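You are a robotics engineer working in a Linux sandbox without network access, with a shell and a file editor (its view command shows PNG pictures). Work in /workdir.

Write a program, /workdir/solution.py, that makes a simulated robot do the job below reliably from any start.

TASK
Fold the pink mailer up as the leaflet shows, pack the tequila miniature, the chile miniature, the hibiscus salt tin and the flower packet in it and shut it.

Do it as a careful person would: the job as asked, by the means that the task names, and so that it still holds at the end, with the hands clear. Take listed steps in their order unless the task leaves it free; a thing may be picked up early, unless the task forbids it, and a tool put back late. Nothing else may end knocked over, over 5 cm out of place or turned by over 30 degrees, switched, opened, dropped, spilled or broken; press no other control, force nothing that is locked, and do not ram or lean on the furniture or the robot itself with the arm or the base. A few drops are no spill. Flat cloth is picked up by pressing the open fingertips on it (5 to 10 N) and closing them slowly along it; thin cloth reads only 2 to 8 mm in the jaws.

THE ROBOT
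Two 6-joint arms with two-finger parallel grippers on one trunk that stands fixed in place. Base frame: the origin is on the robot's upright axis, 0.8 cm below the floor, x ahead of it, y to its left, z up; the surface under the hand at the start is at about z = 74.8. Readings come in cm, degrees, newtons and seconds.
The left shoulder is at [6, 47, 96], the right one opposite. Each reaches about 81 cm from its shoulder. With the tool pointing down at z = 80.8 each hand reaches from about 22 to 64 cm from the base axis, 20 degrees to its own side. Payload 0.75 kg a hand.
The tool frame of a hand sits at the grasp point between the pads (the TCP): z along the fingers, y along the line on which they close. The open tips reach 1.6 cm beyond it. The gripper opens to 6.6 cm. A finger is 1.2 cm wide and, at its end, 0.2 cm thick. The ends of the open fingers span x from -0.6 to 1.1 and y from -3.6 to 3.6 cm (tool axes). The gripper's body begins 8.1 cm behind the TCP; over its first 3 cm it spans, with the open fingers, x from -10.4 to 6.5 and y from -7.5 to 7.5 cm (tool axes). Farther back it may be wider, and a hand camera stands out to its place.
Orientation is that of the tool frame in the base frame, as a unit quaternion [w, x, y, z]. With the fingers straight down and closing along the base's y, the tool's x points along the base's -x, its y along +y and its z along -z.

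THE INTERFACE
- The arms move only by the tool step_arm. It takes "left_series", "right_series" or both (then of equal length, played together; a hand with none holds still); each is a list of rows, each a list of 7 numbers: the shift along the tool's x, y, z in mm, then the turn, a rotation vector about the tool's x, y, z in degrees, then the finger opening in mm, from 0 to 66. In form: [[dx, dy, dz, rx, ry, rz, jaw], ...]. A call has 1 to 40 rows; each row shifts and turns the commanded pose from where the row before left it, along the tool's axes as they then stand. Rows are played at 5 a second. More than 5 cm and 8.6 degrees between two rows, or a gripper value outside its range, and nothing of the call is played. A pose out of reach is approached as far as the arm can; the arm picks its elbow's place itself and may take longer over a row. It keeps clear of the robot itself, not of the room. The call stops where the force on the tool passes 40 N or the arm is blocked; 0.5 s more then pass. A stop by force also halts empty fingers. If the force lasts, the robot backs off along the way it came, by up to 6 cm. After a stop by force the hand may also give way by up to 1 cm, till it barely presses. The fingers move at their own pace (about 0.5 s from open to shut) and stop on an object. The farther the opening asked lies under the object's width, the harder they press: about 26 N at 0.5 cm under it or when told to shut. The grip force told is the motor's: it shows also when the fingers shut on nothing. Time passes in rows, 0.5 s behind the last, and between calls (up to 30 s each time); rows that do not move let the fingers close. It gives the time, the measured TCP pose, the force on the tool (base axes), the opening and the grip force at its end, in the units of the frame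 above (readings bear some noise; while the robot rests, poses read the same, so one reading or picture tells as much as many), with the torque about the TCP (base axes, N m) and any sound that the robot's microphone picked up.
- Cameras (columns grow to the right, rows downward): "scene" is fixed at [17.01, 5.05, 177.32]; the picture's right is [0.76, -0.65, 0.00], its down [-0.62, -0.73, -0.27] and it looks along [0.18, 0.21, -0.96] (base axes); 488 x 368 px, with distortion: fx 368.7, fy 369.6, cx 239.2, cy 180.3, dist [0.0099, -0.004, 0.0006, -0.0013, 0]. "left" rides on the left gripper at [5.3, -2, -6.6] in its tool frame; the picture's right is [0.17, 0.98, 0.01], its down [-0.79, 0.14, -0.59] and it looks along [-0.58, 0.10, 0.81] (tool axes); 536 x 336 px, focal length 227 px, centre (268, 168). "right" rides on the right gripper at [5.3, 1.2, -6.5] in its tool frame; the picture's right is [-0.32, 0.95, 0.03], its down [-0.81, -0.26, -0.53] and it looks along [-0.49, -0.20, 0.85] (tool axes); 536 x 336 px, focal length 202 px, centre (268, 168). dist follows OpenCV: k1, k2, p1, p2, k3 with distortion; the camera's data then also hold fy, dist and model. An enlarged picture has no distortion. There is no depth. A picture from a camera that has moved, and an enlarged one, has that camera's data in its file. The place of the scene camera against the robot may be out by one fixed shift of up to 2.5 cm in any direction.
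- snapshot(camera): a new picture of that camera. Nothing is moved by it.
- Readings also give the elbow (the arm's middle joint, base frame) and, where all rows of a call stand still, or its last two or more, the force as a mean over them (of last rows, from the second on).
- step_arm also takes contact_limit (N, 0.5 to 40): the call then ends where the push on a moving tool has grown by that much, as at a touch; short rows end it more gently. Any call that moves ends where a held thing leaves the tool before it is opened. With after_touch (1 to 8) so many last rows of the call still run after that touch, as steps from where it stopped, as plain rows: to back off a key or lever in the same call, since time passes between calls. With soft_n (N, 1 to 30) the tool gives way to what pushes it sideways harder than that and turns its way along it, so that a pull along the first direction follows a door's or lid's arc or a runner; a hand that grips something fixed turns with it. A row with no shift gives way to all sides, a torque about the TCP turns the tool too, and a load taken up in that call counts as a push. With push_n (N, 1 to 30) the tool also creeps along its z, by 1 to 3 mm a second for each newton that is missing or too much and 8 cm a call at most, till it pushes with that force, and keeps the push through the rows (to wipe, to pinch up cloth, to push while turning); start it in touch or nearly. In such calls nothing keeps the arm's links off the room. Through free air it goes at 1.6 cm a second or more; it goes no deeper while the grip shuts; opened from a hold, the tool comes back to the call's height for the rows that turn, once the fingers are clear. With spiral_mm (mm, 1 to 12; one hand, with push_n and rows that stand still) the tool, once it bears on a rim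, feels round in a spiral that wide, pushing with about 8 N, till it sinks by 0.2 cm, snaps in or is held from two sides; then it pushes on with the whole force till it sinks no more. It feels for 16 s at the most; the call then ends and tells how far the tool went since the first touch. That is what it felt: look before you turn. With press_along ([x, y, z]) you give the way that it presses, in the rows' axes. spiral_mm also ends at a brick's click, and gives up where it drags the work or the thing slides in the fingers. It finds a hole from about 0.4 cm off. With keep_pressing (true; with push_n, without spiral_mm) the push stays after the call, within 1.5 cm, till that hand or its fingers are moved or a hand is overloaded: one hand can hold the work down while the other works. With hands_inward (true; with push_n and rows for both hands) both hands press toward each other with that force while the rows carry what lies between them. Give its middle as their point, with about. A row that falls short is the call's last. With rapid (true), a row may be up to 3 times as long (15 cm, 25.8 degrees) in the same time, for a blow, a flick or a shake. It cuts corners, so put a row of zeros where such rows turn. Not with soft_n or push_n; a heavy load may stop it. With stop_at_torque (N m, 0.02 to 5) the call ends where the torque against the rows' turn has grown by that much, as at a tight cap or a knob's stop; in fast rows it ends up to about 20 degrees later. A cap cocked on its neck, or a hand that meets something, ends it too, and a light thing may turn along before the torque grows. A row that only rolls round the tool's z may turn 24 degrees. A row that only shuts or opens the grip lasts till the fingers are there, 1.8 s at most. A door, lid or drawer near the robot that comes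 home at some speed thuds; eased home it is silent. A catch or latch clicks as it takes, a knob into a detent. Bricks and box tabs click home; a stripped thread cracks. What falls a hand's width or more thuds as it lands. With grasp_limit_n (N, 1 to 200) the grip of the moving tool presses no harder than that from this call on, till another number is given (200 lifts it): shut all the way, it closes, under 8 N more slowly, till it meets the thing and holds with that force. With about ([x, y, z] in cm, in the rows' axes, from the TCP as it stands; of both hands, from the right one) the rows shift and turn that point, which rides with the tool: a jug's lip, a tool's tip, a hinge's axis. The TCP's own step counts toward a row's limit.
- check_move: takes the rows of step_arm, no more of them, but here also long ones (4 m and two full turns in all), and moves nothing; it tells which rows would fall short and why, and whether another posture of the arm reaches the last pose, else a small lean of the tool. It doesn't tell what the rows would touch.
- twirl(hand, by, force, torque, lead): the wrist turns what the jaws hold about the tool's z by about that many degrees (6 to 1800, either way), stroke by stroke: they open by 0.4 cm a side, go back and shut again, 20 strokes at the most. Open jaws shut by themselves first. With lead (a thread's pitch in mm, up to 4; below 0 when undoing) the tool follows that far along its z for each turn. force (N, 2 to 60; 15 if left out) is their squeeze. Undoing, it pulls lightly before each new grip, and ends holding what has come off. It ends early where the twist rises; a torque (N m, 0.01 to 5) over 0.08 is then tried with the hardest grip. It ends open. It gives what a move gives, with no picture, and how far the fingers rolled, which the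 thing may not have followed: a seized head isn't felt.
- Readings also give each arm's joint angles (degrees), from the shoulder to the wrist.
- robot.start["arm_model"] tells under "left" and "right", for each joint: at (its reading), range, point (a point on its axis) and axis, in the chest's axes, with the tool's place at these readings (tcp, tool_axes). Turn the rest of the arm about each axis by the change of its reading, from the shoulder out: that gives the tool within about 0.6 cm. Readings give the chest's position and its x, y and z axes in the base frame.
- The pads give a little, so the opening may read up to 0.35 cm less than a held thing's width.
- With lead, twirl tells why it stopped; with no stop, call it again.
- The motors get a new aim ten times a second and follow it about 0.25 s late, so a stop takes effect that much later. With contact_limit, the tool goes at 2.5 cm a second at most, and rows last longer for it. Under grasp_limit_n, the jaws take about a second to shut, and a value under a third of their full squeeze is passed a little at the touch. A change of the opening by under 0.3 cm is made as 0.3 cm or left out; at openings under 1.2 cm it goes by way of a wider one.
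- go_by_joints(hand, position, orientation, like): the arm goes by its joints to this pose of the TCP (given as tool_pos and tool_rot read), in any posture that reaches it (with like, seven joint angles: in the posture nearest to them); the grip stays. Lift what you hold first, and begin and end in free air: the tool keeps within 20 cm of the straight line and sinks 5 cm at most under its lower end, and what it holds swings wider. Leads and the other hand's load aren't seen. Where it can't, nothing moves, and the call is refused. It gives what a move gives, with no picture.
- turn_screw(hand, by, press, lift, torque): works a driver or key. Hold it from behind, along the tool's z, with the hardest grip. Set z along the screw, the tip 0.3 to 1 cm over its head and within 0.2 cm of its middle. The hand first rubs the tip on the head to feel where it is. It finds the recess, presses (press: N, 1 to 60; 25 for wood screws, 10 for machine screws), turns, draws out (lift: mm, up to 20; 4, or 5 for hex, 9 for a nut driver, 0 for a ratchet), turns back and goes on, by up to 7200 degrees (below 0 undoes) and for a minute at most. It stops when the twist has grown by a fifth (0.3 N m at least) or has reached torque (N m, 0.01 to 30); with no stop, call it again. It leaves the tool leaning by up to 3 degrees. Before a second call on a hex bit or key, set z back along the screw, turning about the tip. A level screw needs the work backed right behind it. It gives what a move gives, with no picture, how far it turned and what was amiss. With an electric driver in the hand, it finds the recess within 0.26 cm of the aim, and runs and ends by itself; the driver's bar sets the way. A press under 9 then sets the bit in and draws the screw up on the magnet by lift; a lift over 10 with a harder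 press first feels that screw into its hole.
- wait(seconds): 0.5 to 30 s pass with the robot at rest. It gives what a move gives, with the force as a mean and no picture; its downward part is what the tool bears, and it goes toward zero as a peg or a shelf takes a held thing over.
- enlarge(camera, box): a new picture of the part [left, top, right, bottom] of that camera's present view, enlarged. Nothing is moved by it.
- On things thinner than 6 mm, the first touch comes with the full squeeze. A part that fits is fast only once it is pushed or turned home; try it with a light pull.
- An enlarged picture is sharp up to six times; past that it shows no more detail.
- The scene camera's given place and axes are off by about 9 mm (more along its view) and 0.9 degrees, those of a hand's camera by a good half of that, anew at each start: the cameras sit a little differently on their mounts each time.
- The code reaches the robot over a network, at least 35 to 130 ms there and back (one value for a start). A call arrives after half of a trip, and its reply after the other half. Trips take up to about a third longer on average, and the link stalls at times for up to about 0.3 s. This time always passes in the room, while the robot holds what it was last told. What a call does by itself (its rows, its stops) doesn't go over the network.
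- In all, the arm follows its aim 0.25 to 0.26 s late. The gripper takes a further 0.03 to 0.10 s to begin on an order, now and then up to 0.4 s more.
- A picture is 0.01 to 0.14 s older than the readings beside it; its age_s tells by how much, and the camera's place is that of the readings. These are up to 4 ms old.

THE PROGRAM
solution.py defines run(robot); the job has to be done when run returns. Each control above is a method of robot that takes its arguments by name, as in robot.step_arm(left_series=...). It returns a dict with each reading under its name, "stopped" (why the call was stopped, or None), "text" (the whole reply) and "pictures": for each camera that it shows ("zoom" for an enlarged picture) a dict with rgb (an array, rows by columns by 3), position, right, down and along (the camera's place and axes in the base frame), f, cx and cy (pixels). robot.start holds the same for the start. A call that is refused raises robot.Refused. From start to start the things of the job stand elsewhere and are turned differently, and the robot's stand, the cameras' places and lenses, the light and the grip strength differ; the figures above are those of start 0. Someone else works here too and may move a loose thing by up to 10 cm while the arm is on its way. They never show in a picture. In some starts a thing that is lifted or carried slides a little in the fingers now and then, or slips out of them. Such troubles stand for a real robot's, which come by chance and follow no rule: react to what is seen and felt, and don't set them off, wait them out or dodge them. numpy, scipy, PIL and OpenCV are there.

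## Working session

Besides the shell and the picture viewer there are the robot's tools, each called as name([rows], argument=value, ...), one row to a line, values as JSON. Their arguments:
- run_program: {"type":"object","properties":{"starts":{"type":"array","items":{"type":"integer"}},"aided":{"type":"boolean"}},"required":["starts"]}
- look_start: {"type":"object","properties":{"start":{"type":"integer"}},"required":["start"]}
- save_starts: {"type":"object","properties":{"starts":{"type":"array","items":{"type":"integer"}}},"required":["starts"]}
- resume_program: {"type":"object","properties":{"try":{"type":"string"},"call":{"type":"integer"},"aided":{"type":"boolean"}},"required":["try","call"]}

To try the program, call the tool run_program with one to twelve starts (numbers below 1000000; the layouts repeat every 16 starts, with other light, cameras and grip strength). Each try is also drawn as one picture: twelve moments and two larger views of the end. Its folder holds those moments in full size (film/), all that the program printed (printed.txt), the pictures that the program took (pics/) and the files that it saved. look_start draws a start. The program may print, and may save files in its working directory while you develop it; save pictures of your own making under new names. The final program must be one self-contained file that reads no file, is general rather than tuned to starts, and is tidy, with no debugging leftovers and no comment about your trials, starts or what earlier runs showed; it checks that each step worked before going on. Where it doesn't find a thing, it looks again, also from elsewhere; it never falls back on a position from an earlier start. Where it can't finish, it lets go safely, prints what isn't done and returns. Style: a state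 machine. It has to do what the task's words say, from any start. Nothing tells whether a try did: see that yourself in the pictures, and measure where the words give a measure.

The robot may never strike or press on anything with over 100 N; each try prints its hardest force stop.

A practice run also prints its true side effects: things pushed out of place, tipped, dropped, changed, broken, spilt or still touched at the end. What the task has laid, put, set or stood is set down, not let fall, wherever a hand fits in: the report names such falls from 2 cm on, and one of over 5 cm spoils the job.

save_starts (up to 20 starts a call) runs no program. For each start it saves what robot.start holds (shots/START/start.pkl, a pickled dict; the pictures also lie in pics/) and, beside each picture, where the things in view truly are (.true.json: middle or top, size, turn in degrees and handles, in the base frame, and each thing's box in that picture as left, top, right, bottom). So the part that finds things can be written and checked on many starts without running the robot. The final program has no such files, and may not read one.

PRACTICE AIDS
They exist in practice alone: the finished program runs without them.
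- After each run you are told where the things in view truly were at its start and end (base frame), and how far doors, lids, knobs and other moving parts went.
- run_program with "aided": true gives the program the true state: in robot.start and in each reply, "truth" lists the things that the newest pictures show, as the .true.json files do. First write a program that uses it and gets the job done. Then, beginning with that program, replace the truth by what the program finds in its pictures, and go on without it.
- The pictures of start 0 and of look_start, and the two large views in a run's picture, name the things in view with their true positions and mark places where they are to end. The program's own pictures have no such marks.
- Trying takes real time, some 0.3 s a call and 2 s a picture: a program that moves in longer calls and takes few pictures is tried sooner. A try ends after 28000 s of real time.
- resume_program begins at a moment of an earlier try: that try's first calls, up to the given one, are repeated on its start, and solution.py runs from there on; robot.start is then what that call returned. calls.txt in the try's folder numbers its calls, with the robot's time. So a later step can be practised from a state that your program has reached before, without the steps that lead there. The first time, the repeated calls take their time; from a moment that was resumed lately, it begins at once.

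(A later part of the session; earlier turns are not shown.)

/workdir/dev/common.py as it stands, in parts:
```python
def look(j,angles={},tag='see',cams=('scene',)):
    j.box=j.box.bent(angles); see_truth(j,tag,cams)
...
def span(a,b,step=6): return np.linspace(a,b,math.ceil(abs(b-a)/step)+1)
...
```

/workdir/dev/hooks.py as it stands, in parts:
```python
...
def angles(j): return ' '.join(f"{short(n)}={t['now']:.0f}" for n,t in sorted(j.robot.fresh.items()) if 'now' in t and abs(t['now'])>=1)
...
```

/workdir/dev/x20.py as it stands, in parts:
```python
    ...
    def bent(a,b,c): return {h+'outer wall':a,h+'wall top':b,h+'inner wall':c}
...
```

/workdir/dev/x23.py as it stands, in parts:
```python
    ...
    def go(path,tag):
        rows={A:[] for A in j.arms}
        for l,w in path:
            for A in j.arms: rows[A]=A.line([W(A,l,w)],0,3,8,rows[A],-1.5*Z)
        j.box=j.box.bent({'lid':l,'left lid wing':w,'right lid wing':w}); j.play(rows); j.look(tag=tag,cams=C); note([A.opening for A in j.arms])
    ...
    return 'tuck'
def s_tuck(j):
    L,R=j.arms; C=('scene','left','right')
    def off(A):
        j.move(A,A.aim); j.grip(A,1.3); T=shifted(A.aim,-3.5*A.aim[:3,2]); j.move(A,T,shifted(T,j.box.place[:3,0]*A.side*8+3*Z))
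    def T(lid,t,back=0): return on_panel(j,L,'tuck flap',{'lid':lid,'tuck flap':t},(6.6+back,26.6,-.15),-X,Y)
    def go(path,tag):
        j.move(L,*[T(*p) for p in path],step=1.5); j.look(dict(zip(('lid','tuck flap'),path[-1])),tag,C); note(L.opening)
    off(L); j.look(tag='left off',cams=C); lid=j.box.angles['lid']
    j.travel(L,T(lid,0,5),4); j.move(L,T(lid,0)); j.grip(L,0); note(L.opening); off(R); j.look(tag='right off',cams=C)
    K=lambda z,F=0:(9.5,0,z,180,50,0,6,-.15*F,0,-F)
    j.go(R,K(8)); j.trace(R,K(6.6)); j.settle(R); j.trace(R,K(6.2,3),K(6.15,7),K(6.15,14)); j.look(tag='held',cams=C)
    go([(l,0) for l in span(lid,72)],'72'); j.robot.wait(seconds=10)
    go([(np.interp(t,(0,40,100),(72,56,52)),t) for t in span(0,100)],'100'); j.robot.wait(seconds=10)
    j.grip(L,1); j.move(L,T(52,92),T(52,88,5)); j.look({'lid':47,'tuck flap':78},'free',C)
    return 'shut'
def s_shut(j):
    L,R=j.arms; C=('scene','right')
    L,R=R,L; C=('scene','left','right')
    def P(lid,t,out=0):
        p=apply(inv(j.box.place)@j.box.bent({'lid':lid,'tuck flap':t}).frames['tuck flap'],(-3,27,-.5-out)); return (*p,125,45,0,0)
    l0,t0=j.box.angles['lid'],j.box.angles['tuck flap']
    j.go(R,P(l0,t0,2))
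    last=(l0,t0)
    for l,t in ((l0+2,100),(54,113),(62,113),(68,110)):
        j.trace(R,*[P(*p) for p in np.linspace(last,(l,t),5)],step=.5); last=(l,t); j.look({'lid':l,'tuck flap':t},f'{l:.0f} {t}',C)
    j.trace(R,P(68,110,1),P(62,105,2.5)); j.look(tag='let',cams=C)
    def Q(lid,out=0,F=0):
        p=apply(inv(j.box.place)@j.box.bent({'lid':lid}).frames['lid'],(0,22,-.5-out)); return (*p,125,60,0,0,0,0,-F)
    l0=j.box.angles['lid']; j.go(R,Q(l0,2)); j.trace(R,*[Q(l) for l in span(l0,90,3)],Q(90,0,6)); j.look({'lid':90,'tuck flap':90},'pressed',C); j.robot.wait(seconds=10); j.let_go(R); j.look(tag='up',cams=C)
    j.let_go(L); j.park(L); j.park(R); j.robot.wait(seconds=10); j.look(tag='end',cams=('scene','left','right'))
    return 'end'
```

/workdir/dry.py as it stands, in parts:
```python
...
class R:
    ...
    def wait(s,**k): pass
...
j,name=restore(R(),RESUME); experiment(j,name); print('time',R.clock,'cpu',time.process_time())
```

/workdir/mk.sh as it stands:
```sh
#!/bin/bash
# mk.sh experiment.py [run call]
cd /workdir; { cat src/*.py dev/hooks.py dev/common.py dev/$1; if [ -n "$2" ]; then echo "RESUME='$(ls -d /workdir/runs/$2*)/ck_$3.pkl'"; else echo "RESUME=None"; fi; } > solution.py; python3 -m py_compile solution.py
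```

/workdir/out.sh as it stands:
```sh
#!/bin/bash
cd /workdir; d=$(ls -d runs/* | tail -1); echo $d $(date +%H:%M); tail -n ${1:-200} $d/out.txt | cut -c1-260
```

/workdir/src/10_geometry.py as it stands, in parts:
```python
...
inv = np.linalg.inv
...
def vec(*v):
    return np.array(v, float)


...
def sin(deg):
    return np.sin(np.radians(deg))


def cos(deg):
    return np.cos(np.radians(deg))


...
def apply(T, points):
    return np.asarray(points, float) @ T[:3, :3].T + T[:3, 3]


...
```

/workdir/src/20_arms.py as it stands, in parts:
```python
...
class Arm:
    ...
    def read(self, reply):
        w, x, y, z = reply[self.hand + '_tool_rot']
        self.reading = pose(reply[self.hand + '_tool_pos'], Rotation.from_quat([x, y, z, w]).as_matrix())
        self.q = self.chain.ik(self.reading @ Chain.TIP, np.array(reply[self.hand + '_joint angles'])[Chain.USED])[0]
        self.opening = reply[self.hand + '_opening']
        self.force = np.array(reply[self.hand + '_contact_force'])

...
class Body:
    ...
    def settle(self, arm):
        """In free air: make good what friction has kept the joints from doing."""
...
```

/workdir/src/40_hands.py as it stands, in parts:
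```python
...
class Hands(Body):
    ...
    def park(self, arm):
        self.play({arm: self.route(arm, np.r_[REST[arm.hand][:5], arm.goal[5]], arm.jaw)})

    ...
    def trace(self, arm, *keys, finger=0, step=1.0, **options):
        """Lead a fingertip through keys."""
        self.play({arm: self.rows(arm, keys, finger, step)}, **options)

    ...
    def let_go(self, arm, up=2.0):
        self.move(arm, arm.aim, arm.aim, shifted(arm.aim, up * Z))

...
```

View /workdir/runs/057_start9/film/11_731s.png

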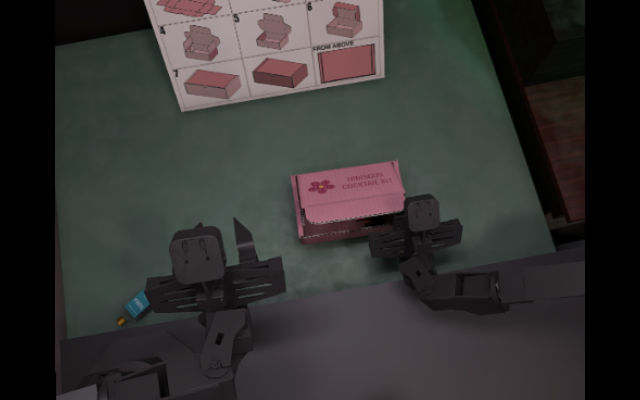

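```bash
cd /workdir && python3 - <<'E'
import re
s=open('dev/x23.py').read()
s=s.replace("def s_tuck(j):\n    L,R=j.arms;","def s_tuck(j):\n    j.blocks['wall']=(vec(-100,58,0),vec(200,200,300))\n    L,R=j.arms;")
open('dev/x23.py','w').write(s)
E
./mk.sh x23.py 054 448 && ./dry.py
```

```text
off:916 move l n=1 [ 74  24 130 -91  55 150]
off:916 grip l n=2 [ 74  24 130 -91  55 150]
off:916 move l n=13 [ 75   5 148 -89  55 148]
s_tuck:921 travel l n=34 [ 12  28 139 100  88 -33]
s_tuck:921 move l n=5 [ 22  29 136 110  85 -31]
s_tuck:921 grip l n=2 [ 22  29 136 110  85 -31]
off:916 move r n=1 [ 80  44  87 -70  64 124]
off:916 grip r n=2 [ 80  44  87 -70  64 124]
off:916 move r n=13 [ 83  26 110 -71  64 130] trunk:cam 0.8@1
s_tuck:923 travel r n=30 [ 49  30 101  59  29 -88] mailer:tip 0.3@29
s_tuck:923 trace r n=2 [ 49  32 101  62  28 -91]
s_tuck:923 trace r n=3 [ 49  33 101  63  27 -92]
s_tuck:924 move l n=6 [ 25  40 139 113  90 -71]
s_tuck:925 move l n=18 [  22   41  133  111   88 -146]
s_tuck:926 grip l n=2 [  22   41  133  111   88 -146]
s_tuck:926 move l n=8 [  12   40  137  100   89 -136]
== shut
s_shut:934 travel l n=39 [ 73  12 121 -73  26  98]
s_shut:937 trace l n=9 [ 70  17 121 -85  23 109]
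s_shut:937 trace l n=5 [ 69  19 121 -90  23 115]
s_shut:937 trace l n=5 [ 70  21 122 -96  23 122]
s_shut:937 trace l n=5 [  71   23  122 -100   24  127]
s_shut:938 trace l n=4 [ 75  19 124 -92  26 121] trunk:cam 0.7@1
s_shut:941 travel l n=9 [ 61  14 113 -27  27  46]
s_shut:941 trace l n=11 [ 63  20 118 -42  19  64] mailer:fing 0.7@9
let_go:677 move l n=4 [ 63  18 117 -37  22  58]
let_go:677 move r n=4 [ 49  30 101  58  29 -87]
s_shut:942 park r n=15 [ 52 -15 100   0  88 -87]
s_shut:942 park l n=20 [  8 -15 105   0  88  58]
== end
time 71.19999999999999 cpu 1.573433029
```

resume_program(try="054_start9", call=448, aided=true)

```text
start 9: the program ran to its end; ended at 844 s after 77 calls; force stops 0; side effects: none; picture: runs/058_start9/film.png
truly, at the start (base frame, cm): pink mailer middle [31.8, 16.8, 74.4], turned -39.0 degrees; tequila miniature middle [22.1, 50.1, 75.2], turned 34.0 degrees; pink mailer inside top [32.1, 17.1, 74.5], turned -39.0 degrees; chile miniature middle [27.6, -9.7, 75.2], turned -47.0 degrees; hibiscus salt tin middle [40.2, 48.9, 75.1], turned 177.0 degrees; flower packet middle [42.7, -13.9, 75.2], turned -4.0 degrees; pink mailer front wall middle [26.2, 9.8, 74.4], turned to 0.0 degrees (shut 90.0, open 0.0); pink mailer right front ear middle [35.7, 2.3, 74.4], turned to -0.0 degrees (shut 90.0, open 0.0); pink mailer right outer wall middle [41.9, 8.7, 74.4], turned to -0.0 degrees (shut 90.0, open 0.0); pink mailer right wall top middle [44.5, 6.6, 74.4], turned to 0.0 degrees (shut 90.0, open 0.0); pink mailer left front ear middle [16.8, 17.5, 74.4], turned to -0.0 degrees (shut 90.0, open 0.0); pink mailer right inner wall middle [47.1, 4.5, 74.4], turned to 0.0 degrees (shut 90.0, open 0.0); pink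 mailer left lid wing middle [34.5, 37.5, 74.4], turned to 0.0 degrees (shut 90.0, open 0.0); pink mailer left back ear middle [27.9, 31.2, 74.4], turned to 0.0 degrees (shut 90.0, open 0.0); pink mailer left outer wall middle [21.8, 24.8, 74.4], turned to -0.0 degrees (shut 90.0, open 0.0); pink mailer back wall middle [37.4, 23.7, 74.4], turned to -0.0 degrees (shut 90.0, open 0.0)
truly, at the end (base frame, cm): pink mailer middle [36.5, 9.2, 74.4], turned -99.0 degrees; tequila miniature middle [22.1, 50.1, 75.2], turned 34.0 degrees; pink mailer left wall top middle [38.0, 18.6, 80.5], turned to 80.7 degrees (shut 90.0, open 0.0); pink mailer left lid wing middle [37.5, 18.0, 80.3], turned to 88.5 degrees (shut 90.0, open 0.0); pink mailer left outer wall middle [38.1, 19.0, 77.4], turned to 89.6 degrees (shut 90.0, open 0.0); pink mailer right wall top middle [35.0, -0.1, 80.5], turned to 81.9 degrees (shut 90.0, open 0.0); pink mailer left inner wall middle [37.9, 18.3, 77.6], turned to 98.5 degrees (shut 90.0, open 0.0); pink mailer right lid wing middle [34.7, 0.7, 80.3], turned to 88.5 degrees (shut 90.0, open 0.0); pink mailer tuck flap middle [29.2, 10.4, 83.1], turned to 46.6 degrees (shut 90.0, open 0.0); pink mailer right outer wall middle [34.9, -0.5, 77.4], turned to 89.6 degrees (shut 90.0, open 0.0); pink mailer right inner wall middle [35.0, 0.2, 77.6], turned to 97.3 degrees (shut 90.0, open 0.0); pink mailer lid middle [36.9, 9.2, 82.4], turned to 70.2 degrees (shut 90.0, open 0.0); pink mailer front wall middle [30.7, 10.2, 77.4], turned to 90.7 degrees (shut 90.0, open 0.0)
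truly, parts that move: pink mailer front wall turns from 90 (shut) to 0 (open) degrees: 0 at the start, 0 to 90.9 on the way, 90.7 at the end; pink mailer right front ear turns from 90 (shut) to 0 (open) degrees: -0 at the start, -0 to -0 on the way, -0 at the end; pink mailer right outer wall turns from 90 (shut) to 0 (open) degrees: -0 at the start, -0 to 90.4 on the way, 89.6 at the end; pink mailer right wall top turns from 90 (shut) to 0 (open) degrees: 0 at the start, 0 to 81.9 on the way, 81.9 at the end; pink mailer left front ear turns from 90 (shut) to 0 (open) degrees: -0 at the start, -0 to 89.5 on the way, 89.5 at the end; pink mailer right inner wall turns from 90 (shut) to 0 (open) degrees: 0 at the start, 0 to 97.4 on the way, 97.3 at the end; pink mailer left lid wing turns from 90 (shut) to 0 (open) degrees: 0 at the start, 0 to 89.6 on the way, 88.5 at the end; pink mailer left back ear turns from 90 (shut) to 0 (open) degrees: 0 at the start, 0 to 0 on the way, 0 at the end
```

```bash
cd /workdir && ./out.sh; ./sheet.py last scene 4 400
```

```text
runs/058_start9 05:00
[454 728s] left off: l [-16.8  -5.   13.2] e[-0.2 -0.1  0.2] r [ 8.7 -1.8  8.4] e[-0.   0.1  0.2] | BW=91 FW=89 LFE=90 LIW=98 LLW=88 LOW=90 LWT=81 LID=46 RIW=97 RLW=89 ROW=90 RWT=82 TF=-1 | [34.2, 8.9, 74.4] -91.0 0
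0.2
[463 744s] right off: l [-6.6 -5.  16. ] e[-0.  -0.   0.2] r [16.5 -5.  13.3] e[-0.4 -0.2  0.3] | BW=91 FW=89 LIW=98 LLW=88 LOW=90 LWT=81 LID=46 RIW=97 RLW=88 ROW=90 RWT=82 | [34.2, 8.9, 74.4] -91.0 0
[472 756s] held: l [-6.7 -4.8 15.9] e[-0.1  0.2  0.1] r [ 9.3 -0.   6.5] e[-0.2 -0.   0.4] | BW=91 FW=89 LFE=90 LIW=98 LLW=88 LOW=90 LWT=81 LID=47 RIW=97 RLW=88 ROW=90 RWT=82 TF=-1 | [34.7, 9.1, 74.4] -90.0 0
[476 757s] 72: l [-6.6 -8.2 10.5] e[-0.   0.1  0.4] r [ 9.6 -0.8  6.5] e[-0.2 -0.1  0.3] | BW=91 FW=89 LFE=90 LIW=98 LLW=88 LOW=90 LWT=81 LID=70 RIW=97 RLW=89 ROW=90 RWT=82 TF=2 | [34.8, 9.1, 74.4] -90.0 0
0.2
[481 772s] 100: l [-6.5 -5.1 10. ] e[ 0.1 -0.3 -0. ] r [ 9.5 -0.9  6.5] e[-0.1 -0.1  0.3] | BW=91 FW=89 LIW=98 LLW=88 LOW=90 LWT=81 LID=54 RIW=97 RLW=89 ROW=90 RWT=82 TF=93 | [34.9, 9.1, 74.6] -91.0 1
0.2
[487 786s] free: l [-11.5  -5.3  10.6] e[0.1 0.1 0.2] r [ 9.6 -0.9  6.4] e[-0.1 -0.1  0.2] | BW=91 FW=90 LIW=98 LLW=88 LOW=90 LWT=81 LID=55 RIW=97 RLW=88 ROW=90 RWT=82 TF=55 | [35.2, 9.1, 74.4] -93.0 0
=== shut at call 487, 786s, cpu 1
[492 799s] 57 100: l [ 2.9 -6.3  9. ] e[-0.1 -0.8 -0. ] r [ 9.7 -0.9  6.4] e[-0.1 -0.1  0.2] | BW=91 FW=90 LIW=98 LLW=88 LOW=90 LWT=81 LID=59 RIW=97 RLW=88 ROW=90 RWT=82 TF=85 | [35.2, 9.1, 74.4] -93.0 0
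[496 800s] 54 113: l [ 2.9 -5.8  9. ] e[-0.1 -1.1 -0.2] r [ 9.7 -0.9  6.4] e[-0.1 -0.1  0.2] | BW=89 FW=90 LIW=98 LLW=88 LWT=81 LID=59 RIW=97 RLW=88 ROW=90 RWT=82 TF=92 | [35.3, 9.1, 74.4] -93.0 0
[500 802s] 62 113: l [ 3.2 -5.7  8.1] e[ 0.2 -0.9  0.1] r [ 9.7 -0.9  6.4] e[-0.1 -0.1  0.2] | BW=89 FW=90 LIW=98 LLW=88 LWT=81 LID=60 RIW=97 RLW=88 ROW=90 RWT=82 TF=99 | [35.3, 9.1, 74.4] -93.0 0
[504 804s] 68 110: l [ 3.2 -5.8  7.1] e[ 0.2 -0.7  0.2] r [ 9.7 -0.9  6.4] e[-0.1 -0.1  0.2] | BW=89 FW=90 LIW=98 LLW=88 LOW=90 LWT=81 LID=60 RIW=97 RLW=88 ROW=90 RWT=82 TF=102 | [35.3, 9.1, 74.4] -93.0 0
[508 806s] let: l [ 2.8 -8.   8.5] e[-0.2 -0.3 -0.2] r [ 9.7 -0.9  6.4] e[-0.1 -0.1  0.2] | BW=89 FW=90 LIW=98 LLW=88 LOW=90 LWT=81 LID=58 RIW=97 RLW=88 ROW=90 RWT=82 TF=74 | [35.3, 9.1, 74.4] -93.0 0
[513 812s] pressed: l [-0.3 -4.   6.9] e[-0.3 -0.   0.5] r [ 9.7 -0.9  6.4] e[-0.1 -0.   0.2] | BW=90 FW=90 LIW=98 LLW=89 LOW=90 LWT=81 LID=87 RIW=97 RLW=89 ROW=90 RWT=82 TF=43 | [36.5, 9.3, 74.4] -99.0 0
[518 824s] up: l [ 0.3 -5.5  8.1] e[-0.4 -0.4 -0.4] r [10.1 -0.9  6.4] e[-0.1 -0.   0.2] | BW=90 FW=91 LIW=98 LLW=89 LOW=90 LWT=81 LID=80 RIW=97 RLW=89 ROW=90 RWT=82 TF=46 | [36.5, 9.2, 74.4] -99.0 0
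[525 844s] end: l [-32.8  -8.6  30.5] e[ 0.3 -0.3 -0.1] r [33.6 -6.8 33.4] e[ 0.1 -0.1  0.1] | FW=91 LIW=98 LLW=88 LOW=90 LWT=81 LID=70 RIW=97 RLW=88 ROW=90 RWT=82 TF=47 | [36.5, 9.2, 74.4] -99.0 0
=== end at call 525, 844s, cpu 2
/workdir/runs/058_start9 42
```

View /workdir/v/a.png

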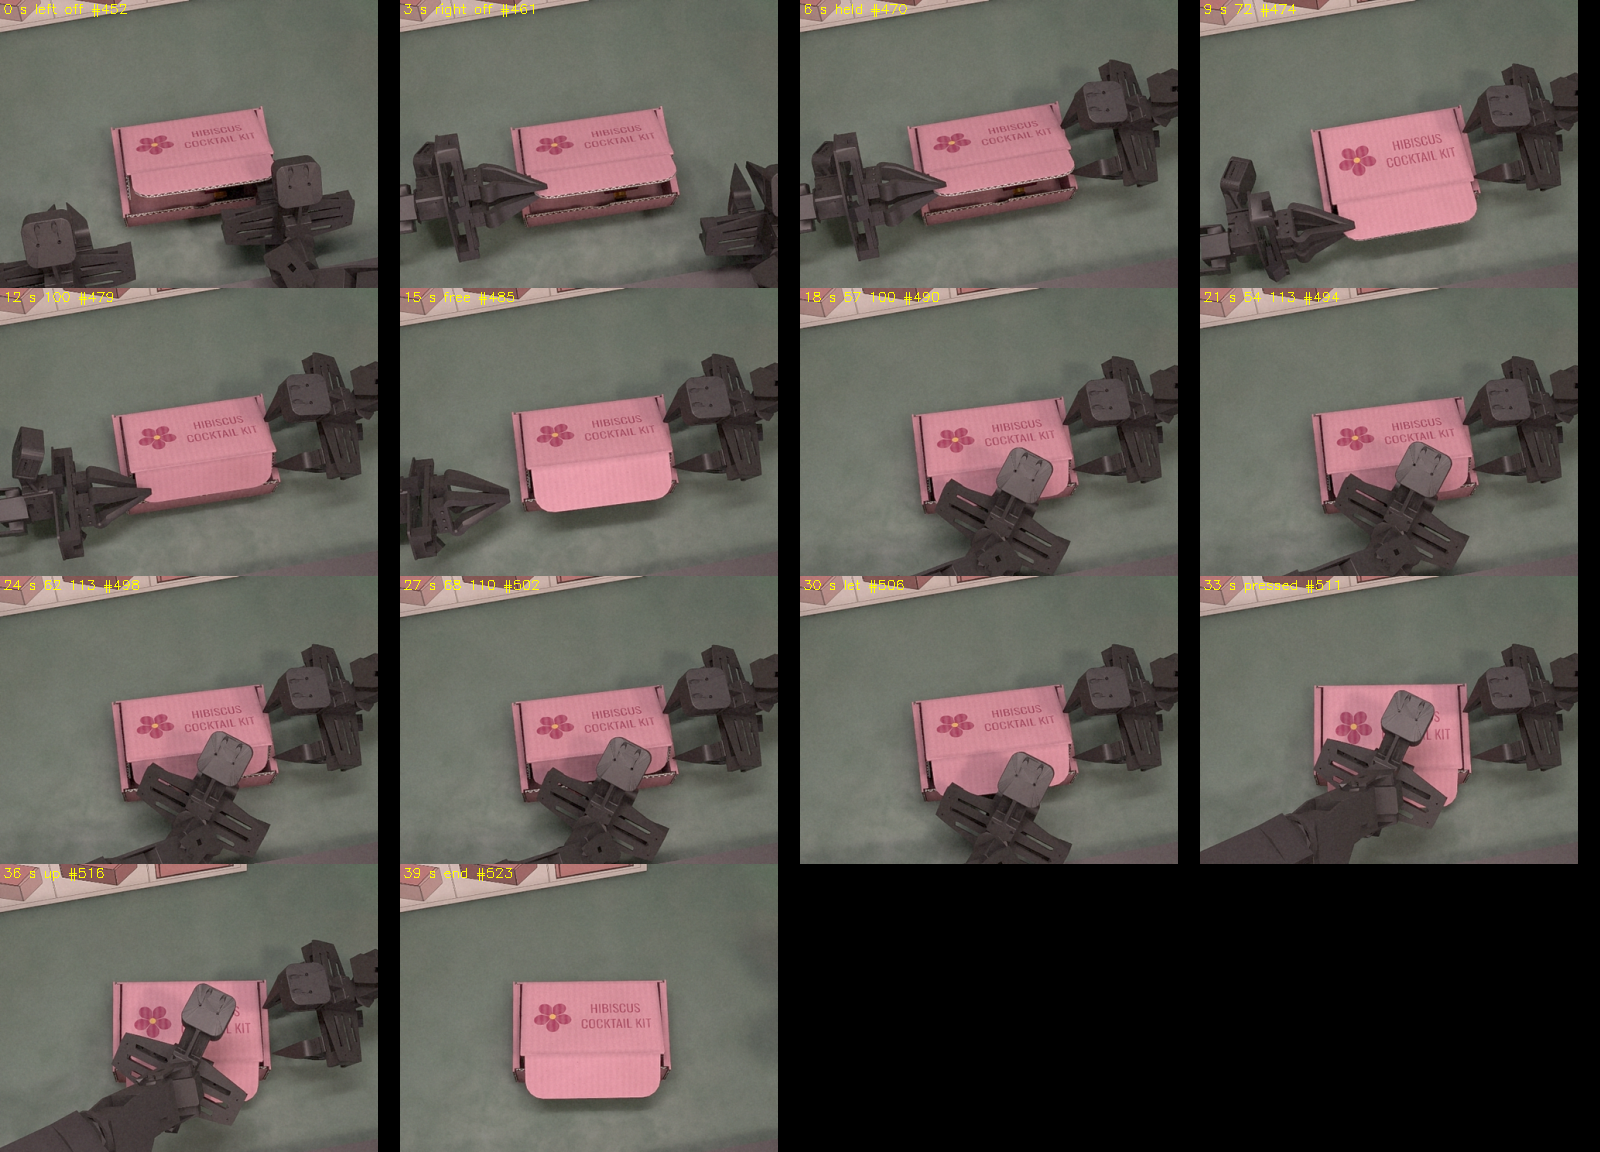

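```bash
cd /workdir && python3 - <<'E'
s=open('dev/x23.py').read()
s=s[:s.index('def s_shut')]+'''def s_shut(j):
    R,L=j.arms; C=('scene','left','right')
    def P(lid,t,out=0,F=0,D=0):
        p=apply(inv(j.box.place)@j.box.bent({'lid':lid,'tuck flap':t}).frames['tuck flap'],(-3,26.6,-.5-out)); return (*p,125,45,0,0,0,-F*cos(lid+t),-F*sin(lid+t)-D)
    l0,t0=j.box.angles['lid'],j.box.angles['tuck flap']
    j.go(R,P(l0,t0,2))
    last=(l0,t0,0,0,0)
    for p in ((l0,95,0,4,0),(55,115,0,6,-1),(62,115,0,6,2),(70,108,0,5,2)):
        j.trace(R,*[P(*p) for p in np.linspace(last,p,5)],step=.5); last=p; j.look({'lid':p[0],'tuck flap':p[1]},f'{p[0]:.0f} {p[1]}',C)
    j.trace(R,P(70,100),P(67,100,2.5)); j.look(tag='let',cams=C)
    def Q(lid,out=0,F=0):
        p=apply(inv(j.box.place)@j.box.bent({'lid':lid}).frames['lid'],(0,22,-.5-out)); return (*p,125,60,0,0,0,0,-F)
    l0=j.box.angles['lid']; j.go(R,Q(l0,2)); j.trace(R,*[Q(l) for l in span(l0,90,3)],Q(90,0,6)); j.look({'lid':90,'tuck flap':90},'pressed',C);  j.trace(R,Q(90,0,14)); j.look(tag='14',cams=C); j.robot.wait(seconds=10); j.let_go(R); j.look(tag='up',cams=C)
    j.let_go(L); j.park(L); j.park(R); j.robot.wait(seconds=20); j.look(tag='end',cams=('scene','left','right'))
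    return 'end'
'''
open('dev/x25.py','w').write(s)
E
./mk.sh x25.py 058 487 && ./dry.py -q
```

```text
s_shut:937 trace l n=4 [ 73  20 125 -99  24 126] trunk:cam 0.6@3
s_shut:940 trace l n=10 [ 61  21 118 -41  18  60] mailer:fing 0.9@8
== end
time 34.6 cpu 1.04394634
```

resume_program(try="058_start9", call=487, aided=true)

```text
start 9: the program ran to its end; ended at 803 s after 13 calls; force stops 0; side effects: kit box flap is still touched; kit box right side is still touched; picture: runs/059_start9/film.png
truly, at the start (base frame, cm): pink mailer middle [31.8, 16.8, 74.4], turned -39.0 degrees; tequila miniature middle [22.1, 50.1, 75.2], turned 34.0 degrees; pink mailer inside top [32.1, 17.1, 74.5], turned -39.0 degrees; chile miniature middle [27.6, -9.7, 75.2], turned -47.0 degrees; hibiscus salt tin middle [40.2, 48.9, 75.1], turned 177.0 degrees; flower packet middle [42.7, -13.9, 75.2], turned -4.0 degrees; pink mailer front wall middle [26.2, 9.8, 74.4], turned to 0.0 degrees (shut 90.0, open 0.0); pink mailer right front ear middle [35.7, 2.3, 74.4], turned to -0.0 degrees (shut 90.0, open 0.0); pink mailer right outer wall middle [41.9, 8.7, 74.4], turned to -0.0 degrees (shut 90.0, open 0.0); pink mailer right wall top middle [44.5, 6.6, 74.4], turned to 0.0 degrees (shut 90.0, open 0.0); pink mailer left front ear middle [16.8, 17.5, 74.4], turned to -0.0 degrees (shut 90.0, open 0.0); pink mailer right inner wall middle [47.1, 4.5, 74.4], turned to 0.0 degrees (shut 90.0, open 0.0); pink mailer left lid wing middle [34.5, 37.5, 74.4], turned to 0.0 degrees (shut 90.0, open 0.0); pink mailer left back ear middle [27.9, 31.2, 74.4], turned to 0.0 degrees (shut 90.0, open 0.0); pink mailer left outer wall middle [21.8, 24.8,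 74.4], turned to -0.0 degrees (shut 90.0, open 0.0); pink mailer back wall middle [37.4, 23.7, 74.4], turned to -0.0 degrees (shut 90.0, open 0.0)
truly, at the end (base frame, cm): pink mailer middle [38.8, 9.5, 74.4], turned -108.0 degrees; tequila miniature middle [22.1, 50.1, 75.2], turned 34.0 degrees; hibiscus salt tin middle [39.6, 12.7, 75.4], turned -18.0 degrees; flower packet middle [37.2, 6.5, 77.4], turned -107.0 degrees; pink mailer right wall top middle [35.8, 0.5, 80.5], turned to 82.0 degrees (shut 90.0, open 0.0); pink mailer tuck flap middle [34.3, 11.0, 84.1], turned to 98.6 degrees (shut 90.0, open 0.0); pink mailer right lid wing middle [35.9, 1.2, 81.7], turned to 88.1 degrees (shut 90.0, open 0.0); pink mailer right outer wall middle [35.7, 0.2, 77.4], turned to 89.6 degrees (shut 90.0, open 0.0); pink mailer right inner wall middle [35.9, 0.8, 77.6], turned to 97.3 degrees (shut 90.0, open 0.0); pink mailer front wall middle [33.1, 11.4, 77.4], turned to 89.5 degrees (shut 90.0, open 0.0); pink mailer lid middle [39.9, 9.1, 83.5], turned to 59.3 degrees (shut 90.0, open 0.0); pink mailer left lid wing middle [41.4, 17.9, 81.7], turned to 88.1 degrees (shut 90.0, open 0.0); pink mailer back wall middle [44.4, 7.6, 77.4], turned to 88.5 degrees (shut 90.0, open 0.0); pink mailer left wall top middle [41.8, 18.5, 80.5], turned to 80.7 degrees (shut 90.0, open 0.0); pink mailer left inner wall middle [41.6, 18.2, 77.6], turned to 98.5 degrees (shut 90.0, open 0.0); pink mailer left outer wall middle [41.9, 18.9, 77.4], turned to 89.6 degrees (shut 90.0, open 0.0)
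truly, parts that move: pink mailer front wall turns from 90 (shut) to 0 (open) degrees: 0 at the start, 0 to 89.5 on the way, 89.5 at the end; pink mailer right front ear turns from 90 (shut) to 0 (open) degrees: -0 at the start, -0 to -0 on the way, -0 at the end; pink mailer right outer wall turns from 90 (shut) to 0 (open) degrees: -0 at the start, -0 to 90.4 on the way, 89.6 at the end; pink mailer right wall top turns from 90 (shut) to 0 (open) degrees: 0 at the start, 0 to 82 on the way, 82 at the end; pink mailer left front ear turns from 90 (shut) to 0 (open) degrees: -0 at the start, -0 to 89.5 on the way, 89.5 at the end; pink mailer right inner wall turns from 90 (shut) to 0 (open) degrees: 0 at the start, 0 to 97.4 on the way, 97.3 at the end; pink mailer left lid wing turns from 90 (shut) to 0 (open) degrees: 0 at the start, 0 to 89.6 on the way, 88.1 at the end; pink mailer left back ear turns from 90 (shut) to 0 (open) degrees: 0 at the start, 0 to 0 on the way, 0 at the end
```

```bash
cd /workdir && ./out.sh; ./sheet.py last scene 4 400
```

```text
runs/059_start9 05:06
[492 799s] 55 95: l [ 2.7 -5.7 10. ] e[-0.3 -0.3  0.1] r [ 9.7 -0.9  6.4] e[-0.1 -0.1  0.2] | BW=91 FW=90 LFE=90 LIW=98 LLW=88 LWT=81 LID=55 RIW=97 RLW=88 ROW=90 RWT=82 TF=87 | [35.3, 9.2, 74.4] -93.0 0
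[496 801s] 55 115: l [ 1.8 -3.8  9.5] e[-1.2  0.7  0.1] r [ 9.7 -0.9  6.3] e[-0.1 -0.1  0.1] | BW=90 FW=90 LLW=88 LWT=81 LID=56 RIW=97 RLW=88 ROW=90 RWT=82 TF=101 | [37.0, 9.4, 74.4] -102.0 0
[500 803s] 62 115: l [ 2.2 -4.1  8.6] e[-0.8  0.6  0.3] r [10.6 -1.1  5.7] e[ 0.3 -0.2 -0.5] | BW=88 FW=90 LIW=98 LLW=88 LWT=81 LID=59 RIW=97 RLW=88 ROW=90 RWT=82 TF=99 | [38.8, 9.5, 74.4] -108.0 0
Traceback (most recent call last):
  File "solution.py", line 816, in run
    robot.job=j; experiment(j,name)
                 ~~~~~~~~~~^^^^^^^^
  File "solution.py", line 876, in experiment
    name=globals()['s_'+name](j); keep(j,name)
  File "solution.py", line 936, in s_shut
    j.trace(R,*[P(*p) for p in np.linspace(last,p,5)],step=.5); last=p; j.look({'lid':p[0],'tuck flap':p[1]},f'{p[0]:.0f} {p[1]}',C)
    ~~~~~~~^^^^^^^^^^^^^^^^^^^^^^^^^^^^^^^^^^^^^^^^^^^^^^^^^^^
  File "solution.py", line 667, in trace
    self.play({arm: self.rows(arm, keys, finger, step)}, **options)
                    ~~~~~~~~~^^^^^^^^^^^^^^^^^^^^^^^^^
  File "solution.py", line 658, in rows
    rows = arm.line([self.place_of(arm, keys[0], finger)], keys[0, 6], step, push=axes @ keys[0, 7:])
  File "solution.py", line 225, in line
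    raise Trouble('the %s hand cannot reach %s' % (self.hand, np.round(S[:3, 3], 1)))
<run_path>.Trouble: the left hand cannot reach [34.1  7.7 82.9]

/workdir/runs/059_start9 9
```

View /workdir/v/a.png

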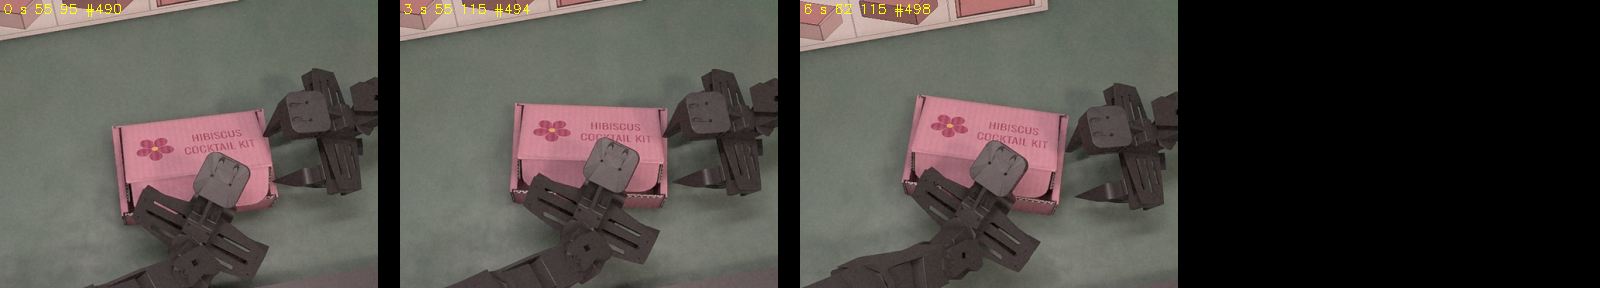

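```bash
cd /workdir && python3 - <<'E'
s=open('dev/x25.py').read()
s=s.replace("""    K=lambda z,F=0:(9.5,0,z,180,50,0,6,-.15*F,0,-F)
    j.go(R,K(8)); j.trace(R,K(6.6)); j.settle(R); j.trace(R,K(6.2,3),K(6.15,7),K(6.15,14)); j.look(tag='held',cams=C)
    go([(l,0) for l in span(lid,72)],'72'); j.robot.wait(seconds=10)
    go([(np.interp(t,(0,40,100),(72,56,52)),t) for t in span(0,100)],'100'); j.robot.wait(seconds=10)
""","""    go([(l,0) for l in span(lid,66)],'66')
    K=lambda z,F=0:(3.5,5.1,z,180,50,0,0,-.1*F,-.2*F,-F)
    j.go(R,K(9)); j.trace(R,K(7.2)); j.settle(R); j.trace(R,K(6.6,3),K(6.5,7),K(6.5,13)); j.look(tag='held',cams=C)
    go([(np.interp(t,(0,40,100),(66,56,52)),t) for t in span(0,100)],'100'); j.robot.wait(seconds=10)
""").replace("(-3,26.6,-.5-out)); return (*p,125,45,0,0,0","(-1.5,27.1,-.5-out)); return (*p,115,58,0,0,0")
open('dev/x25.py','w').write(s)
E
./mk.sh x25.py 054 448 && ./dry.py
```

```text
off:916 move l n=1 [ 74  24 130 -91  55 150]
off:916 grip l n=2 [ 74  24 130 -91  55 150]
off:916 move l n=13 [ 75   5 148 -89  55 148]
s_tuck:921 travel l n=34 [ 12  28 139 100  88 -33]
s_tuck:921 move l n=5 [ 22  29 136 110  85 -31]
s_tuck:921 grip l n=2 [ 22  29 136 110  85 -31]
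off:916 move r n=1 [ 80  44  87 -70  64 124]
off:916 grip r n=2 [ 80  44  87 -70  64 124]
off:916 move r n=13 [ 83  26 110 -71  64 130] trunk:cam 0.8@1
s_tuck:922 move l n=5 [ 24  37 139 113  89 -62]
s_tuck:924 travel r n=25 [ 49  42  77  43  37 -70]
s_tuck:924 trace r n=2 [ 49  43  77  45  35 -72]
s_tuck:924 trace r n=3 [ 49  44  77  46  35 -73]
s_tuck:925 move l n=18 [  22   41  133  111   88 -146]
s_tuck:926 grip l n=2 [  22   41  133  111   88 -146]
s_tuck:926 move l n=8 [  12   40  137  100   89 -136]
== shut
s_shut:933 travel l n=36 [ 71  13 113 -38  37  72]
s_shut:936 trace l n=9 [ 68  17 112 -41  33  73]
s_shut:936 trace l n=9 [ 68  20 113 -44  30  77]
s_shut:936 trace l n=5 [ 68  21 114 -47  29  81]
s_shut:936 trace l n=5 [ 69  23 115 -51  27  86]
s_shut:937 trace l n=4 [ 73  20 117 -50  30  88]
s_shut:940 travel l n=7 [ 61  14 114 -28  27  47]
s_shut:940 trace l n=10 [ 63  20 118 -42  19  64] mailer:fing 0.9@8
s_shut:940 trace l n=1 [ 63  20 118 -42  19  64]
let_go:677 move l n=4 [ 63  18 117 -37  22  58]
let_go:677 move r n=4 [ 49  42  77  44  36 -70]
s_shut:941 park r n=15 [ 52 -15 100   0  88 -70]
s_shut:941 park l n=20 [  8 -15 105   0  88  58]
== end
time 70.39999999999999 cpu 1.71495892
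```

resume_program(try="054_start9", call=448, aided=true)

```text
start 9: the program ran to its end; ended at 842 s after 79 calls; force stops 0; side effects: none; picture: runs/060_start9/film.png
truly, at the start (base frame, cm): pink mailer middle [31.8, 16.8, 74.4], turned -39.0 degrees; tequila miniature middle [22.1, 50.1, 75.2], turned 34.0 degrees; pink mailer inside top [32.1, 17.1, 74.5], turned -39.0 degrees; chile miniature middle [27.6, -9.7, 75.2], turned -47.0 degrees; hibiscus salt tin middle [40.2, 48.9, 75.1], turned 177.0 degrees; flower packet middle [42.7, -13.9, 75.2], turned -4.0 degrees; pink mailer front wall middle [26.2, 9.8, 74.4], turned to 0.0 degrees (shut 90.0, open 0.0); pink mailer right front ear middle [35.7, 2.3, 74.4], turned to -0.0 degrees (shut 90.0, open 0.0); pink mailer right outer wall middle [41.9, 8.7, 74.4], turned to -0.0 degrees (shut 90.0, open 0.0); pink mailer right wall top middle [44.5, 6.6, 74.4], turned to 0.0 degrees (shut 90.0, open 0.0); pink mailer left front ear middle [16.8, 17.5, 74.4], turned to -0.0 degrees (shut 90.0, open 0.0); pink mailer right inner wall middle [47.1, 4.5, 74.4], turned to 0.0 degrees (shut 90.0, open 0.0); pink mailer left lid wing middle [34.5, 37.5, 74.4], turned to 0.0 degrees (shut 90.0, open 0.0); pink mailer left back ear middle [27.9, 31.2, 74.4], turned to 0.0 degrees (shut 90.0, open 0.0); pink mailer left outer wall middle [21.8, 24.8, 74.4], turned to -0.0 degrees (shut 90.0, open 0.0); pink mailer back wall middle [37.4, 23.7, 74.4], turned to -0.0 degrees (shut 90.0, open 0.0)
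truly, at the end (base frame, cm): pink mailer middle [34.4, 8.8, 74.4], turned -94.0 degrees; tequila miniature middle [22.1, 50.1, 75.2], turned 34.0 degrees; pink mailer left wall top middle [35.1, 18.3, 80.5], turned to 80.7 degrees (shut 90.0, open 0.0); pink mailer left lid wing middle [34.6, 17.6, 80.2], turned to 88.5 degrees (shut 90.0, open 0.0); pink mailer right wall top middle [33.7, -0.7, 80.5], turned to 81.9 degrees (shut 90.0, open 0.0); pink mailer left outer wall middle [35.2, 18.6, 77.4], turned to 89.6 degrees (shut 90.0, open 0.0); pink mailer right lid wing middle [33.3, 0.1, 80.2], turned to 88.5 degrees (shut 90.0, open 0.0); pink mailer left inner wall middle [35.1, 17.9, 77.6], turned to 98.5 degrees (shut 90.0, open 0.0); pink mailer right outer wall middle [33.7, -1.0, 77.4], turned to 89.6 degrees (shut 90.0, open 0.0); pink mailer right inner wall middle [33.8, -0.3, 77.6], turned to 97.4 degrees (shut 90.0, open 0.0); pink mailer tuck flap middle [27.2, 9.4, 82.6], turned to 53.8 degrees (shut 90.0, open 0.0); pink mailer lid middle [34.8, 8.8, 82.3], turned to 70.2 degrees (shut 90.0, open 0.0); pink mailer front wall middle [28.6, 9.3, 77.4], turned to 90.9 degrees (shut 90.0, open 0.0)
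truly, parts that move: pink mailer front wall turns from 90 (shut) to 0 (open) degrees: 0 at the start, 0 to 91.3 on the way, 90.9 at the end; pink mailer right front ear turns from 90 (shut) to 0 (open) degrees: -0 at the start, -0 to -0 on the way, -0 at the end; pink mailer right outer wall turns from 90 (shut) to 0 (open) degrees: -0 at the start, -0 to 89.6 on the way, 89.6 at the end; pink mailer right wall top turns from 90 (shut) to 0 (open) degrees: 0 at the start, 0 to 81.9 on the way, 81.9 at the end; pink mailer left front ear turns from 90 (shut) to 0 (open) degrees: -0 at the start, -0 to 89.5 on the way, 89.5 at the end; pink mailer right inner wall turns from 90 (shut) to 0 (open) degrees: 0 at the start, 0 to 97.4 on the way, 97.4 at the end; pink mailer left lid wing turns from 90 (shut) to 0 (open) degrees: 0 at the start, 0 to 89.6 on the way, 88.5 at the end; pink mailer left back ear turns from 90 (shut) to 0 (open) degrees: 0 at the start, 0 to 0 on the way, 0 at the end
```

```bash
cd /workdir && ./out.sh; ./sheet.py last scene 5 320
```

```text
runs/060_start9 05:15
[454 728s] left off: l [-16.8  -5.   13.2] e[-0.2 -0.   0.2] r [ 8.7 -1.8  8.4] e[-0.   0.1  0.2] | BW=91 FW=89 LFE=90 LIW=98 LLW=88 LOW=90 LWT=81 LID=46 RIW=97 RLW=89 ROW=90 RWT=82 TF=-1 | [34.2, 8.9, 74.4] -91.0 0
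0.2
[463 744s] right off: l [-6.7 -5.1 16.1] e[-0.1 -0.   0.2] r [16.3 -5.  13.2] e[-0.5 -0.2  0.2] | BW=91 FW=89 LIW=98 LLW=88 LOW=90 LWT=81 LID=46 RIW=97 RLW=88 ROW=90 RWT=82 | [34.2, 8.9, 74.4] -91.0 0
[467 746s] 66: l [-6.6 -7.5 12.1] e[0.  0.2 0.6] r [16.4 -5.  13.2] e[-0.4 -0.2  0.2] | BW=91 FW=89 LIW=98 LLW=88 LOW=90 LWT=81 LID=64 RIW=97 RLW=88 ROW=90 RWT=82 TF=3 | [34.3, 8.8, 74.4] -92.0 0
0.2
[475 755s] held: l [-6.6 -7.7 12.1] e[0.  0.2 0.5] r [3.6 5.3 6.9] e[0.1 0.2 0.4] | BW=91 FW=89 LIW=98 LLW=88 LOW=90 LWT=81 LID=64 RIW=97 RLW=88 ROW=90 RWT=82 TF=2 | [34.3, 8.8, 74.4] -92.0 0
[479 760s] 100: l [-6.7 -5.1  9.9] e[-0.1 -0.3 -0.1] r [3.6 5.4 7. ] e[0.1 0.3 0.5] | BW=91 FW=89 LIW=98 LLW=88 LOW=90 LWT=81 LID=52 RIW=97 RLW=88 ROW=90 RWT=82 TF=94 | [34.3, 8.8, 74.4] -92.0 0
0.23
[485 774s] free: l [-11.6  -5.3  10.5] e[0.  0.1 0.2] r [3.7 5.5 7. ] e[0.1 0.4 0.5] | BW=91 FW=89 LIW=98 LLW=88 LOW=90 LWT=81 LID=55 RIW=97 RLW=88 ROW=90 RWT=82 TF=55 | [34.5, 8.9, 74.4] -94.0 0
=== shut at call 485, 774s, cpu 1
[490 785s] 55 95: l [ 1.3 -6.1  9.4] e[-0.2 -0.3  0.1] r [3.6 5.4 7. ] e[0.1 0.4 0.5] | BW=91 FW=90 LIW=98 LLW=88 LOW=90 LWT=81 LID=56 RIW=97 RLW=88 ROW=90 RWT=82 TF=89 | [34.5, 8.9, 74.4] -94.0 0
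[494 787s] 55 115: l [ 0.8 -4.6  8.8] e[-0.7  0.1  0. ] r [3.6 5.4 7. ] e[0.1 0.4 0.5] | BW=91 FW=90 LLW=88 LWT=81 LID=56 RIW=97 RLW=88 ROW=90 RWT=82 TF=119 | [34.5, 8.9, 74.4] -94.0 0
[498 789s] 62 115: l [ 0.8 -4.4  7.7] e[-0.7  0.5  0.2] r [3.6 5.4 7. ] e[0.1 0.4 0.5] | BW=91 FW=90 LLW=88 LWT=81 LID=56 RIW=97 RLW=88 ROW=90 RWT=82 TF=123 | [34.5, 8.9, 74.4] -94.0 0
[502 790s] 70 108: l [ 0.6 -4.7  6.2] e[-0.9  0.8  0.3] r [3.6 5.4 7. ] e[0.1 0.4 0.5] | BW=91 FW=90 LIW=98 LLW=88 LWT=81 LID=56 RIW=97 RLW=88 ROW=90 RWT=82 TF=118 | [34.5, 8.9, 74.4] -94.0 0
[506 792s] let: l [ 1.1 -8.7  7. ] e[-0.4 -0.2 -0.2] r [3.6 5.4 7. ] e[0.1 0.3 0.5] | BW=91 FW=90 LIW=98 LLW=88 LOW=90 LWT=81 LID=57 RIW=97 RLW=88 ROW=90 RWT=82 TF=69 | [34.5, 8.9, 74.4] -94.0 0
[511 798s] pressed: l [-0.2 -4.1  6.8] e[-0.2  0.2  0.8] r [3.6 5.2 6.6] e[0.1 0.2 0.1] | BW=91 FW=91 LIW=98 LLW=89 LOW=90 LWT=81 LID=87 RIW=97 RLW=89 ROW=90 RWT=82 TF=44 | [34.5, 8.9, 74.4] -94.0 0
[515 799s] 14: l [-0.2 -4.1  6.8] e[-0.2  0.2  0.8] r [3.6 5.2 6.6] e[0.1 0.2 0.1] | BW=91 FW=91 LIW=98 LLW=89 LOW=90 LWT=81 LID=87 RIW=97 RLW=89 ROW=90 RWT=82 TF=41 | [34.5, 8.9, 74.4] -94.0 0
[520 811s] up: l [-0.5 -4.6  7.7] e[-0.5 -0.4 -0.4] r [3.6 5.2 6.6] e[0.1 0.2 0.1] | BW=91 FW=91 LIW=98 LLW=89 LOW=90 LWT=81 LID=86 RIW=97 RLW=89 ROW=90 RWT=82 TF=49 | [34.5, 8.9, 74.4] -94.0 0
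[527 841s] end: l [-34.   -3.5  30.4] e[ 0.2 -0.2 -0.1] r [32.3 -7.8 33.7] e[-0.  -0.   0.4] | FW=91 LIW=98 LLW=88 LOW=90 LWT=81 LID=70 RIW=97 RLW=88 ROW=90 RWT=82 TF=54 | [34.4, 8.8, 74.4] -94.0 0
=== end at call 527, 841s, cpu 2
/workdir/runs/060_start9 45
```

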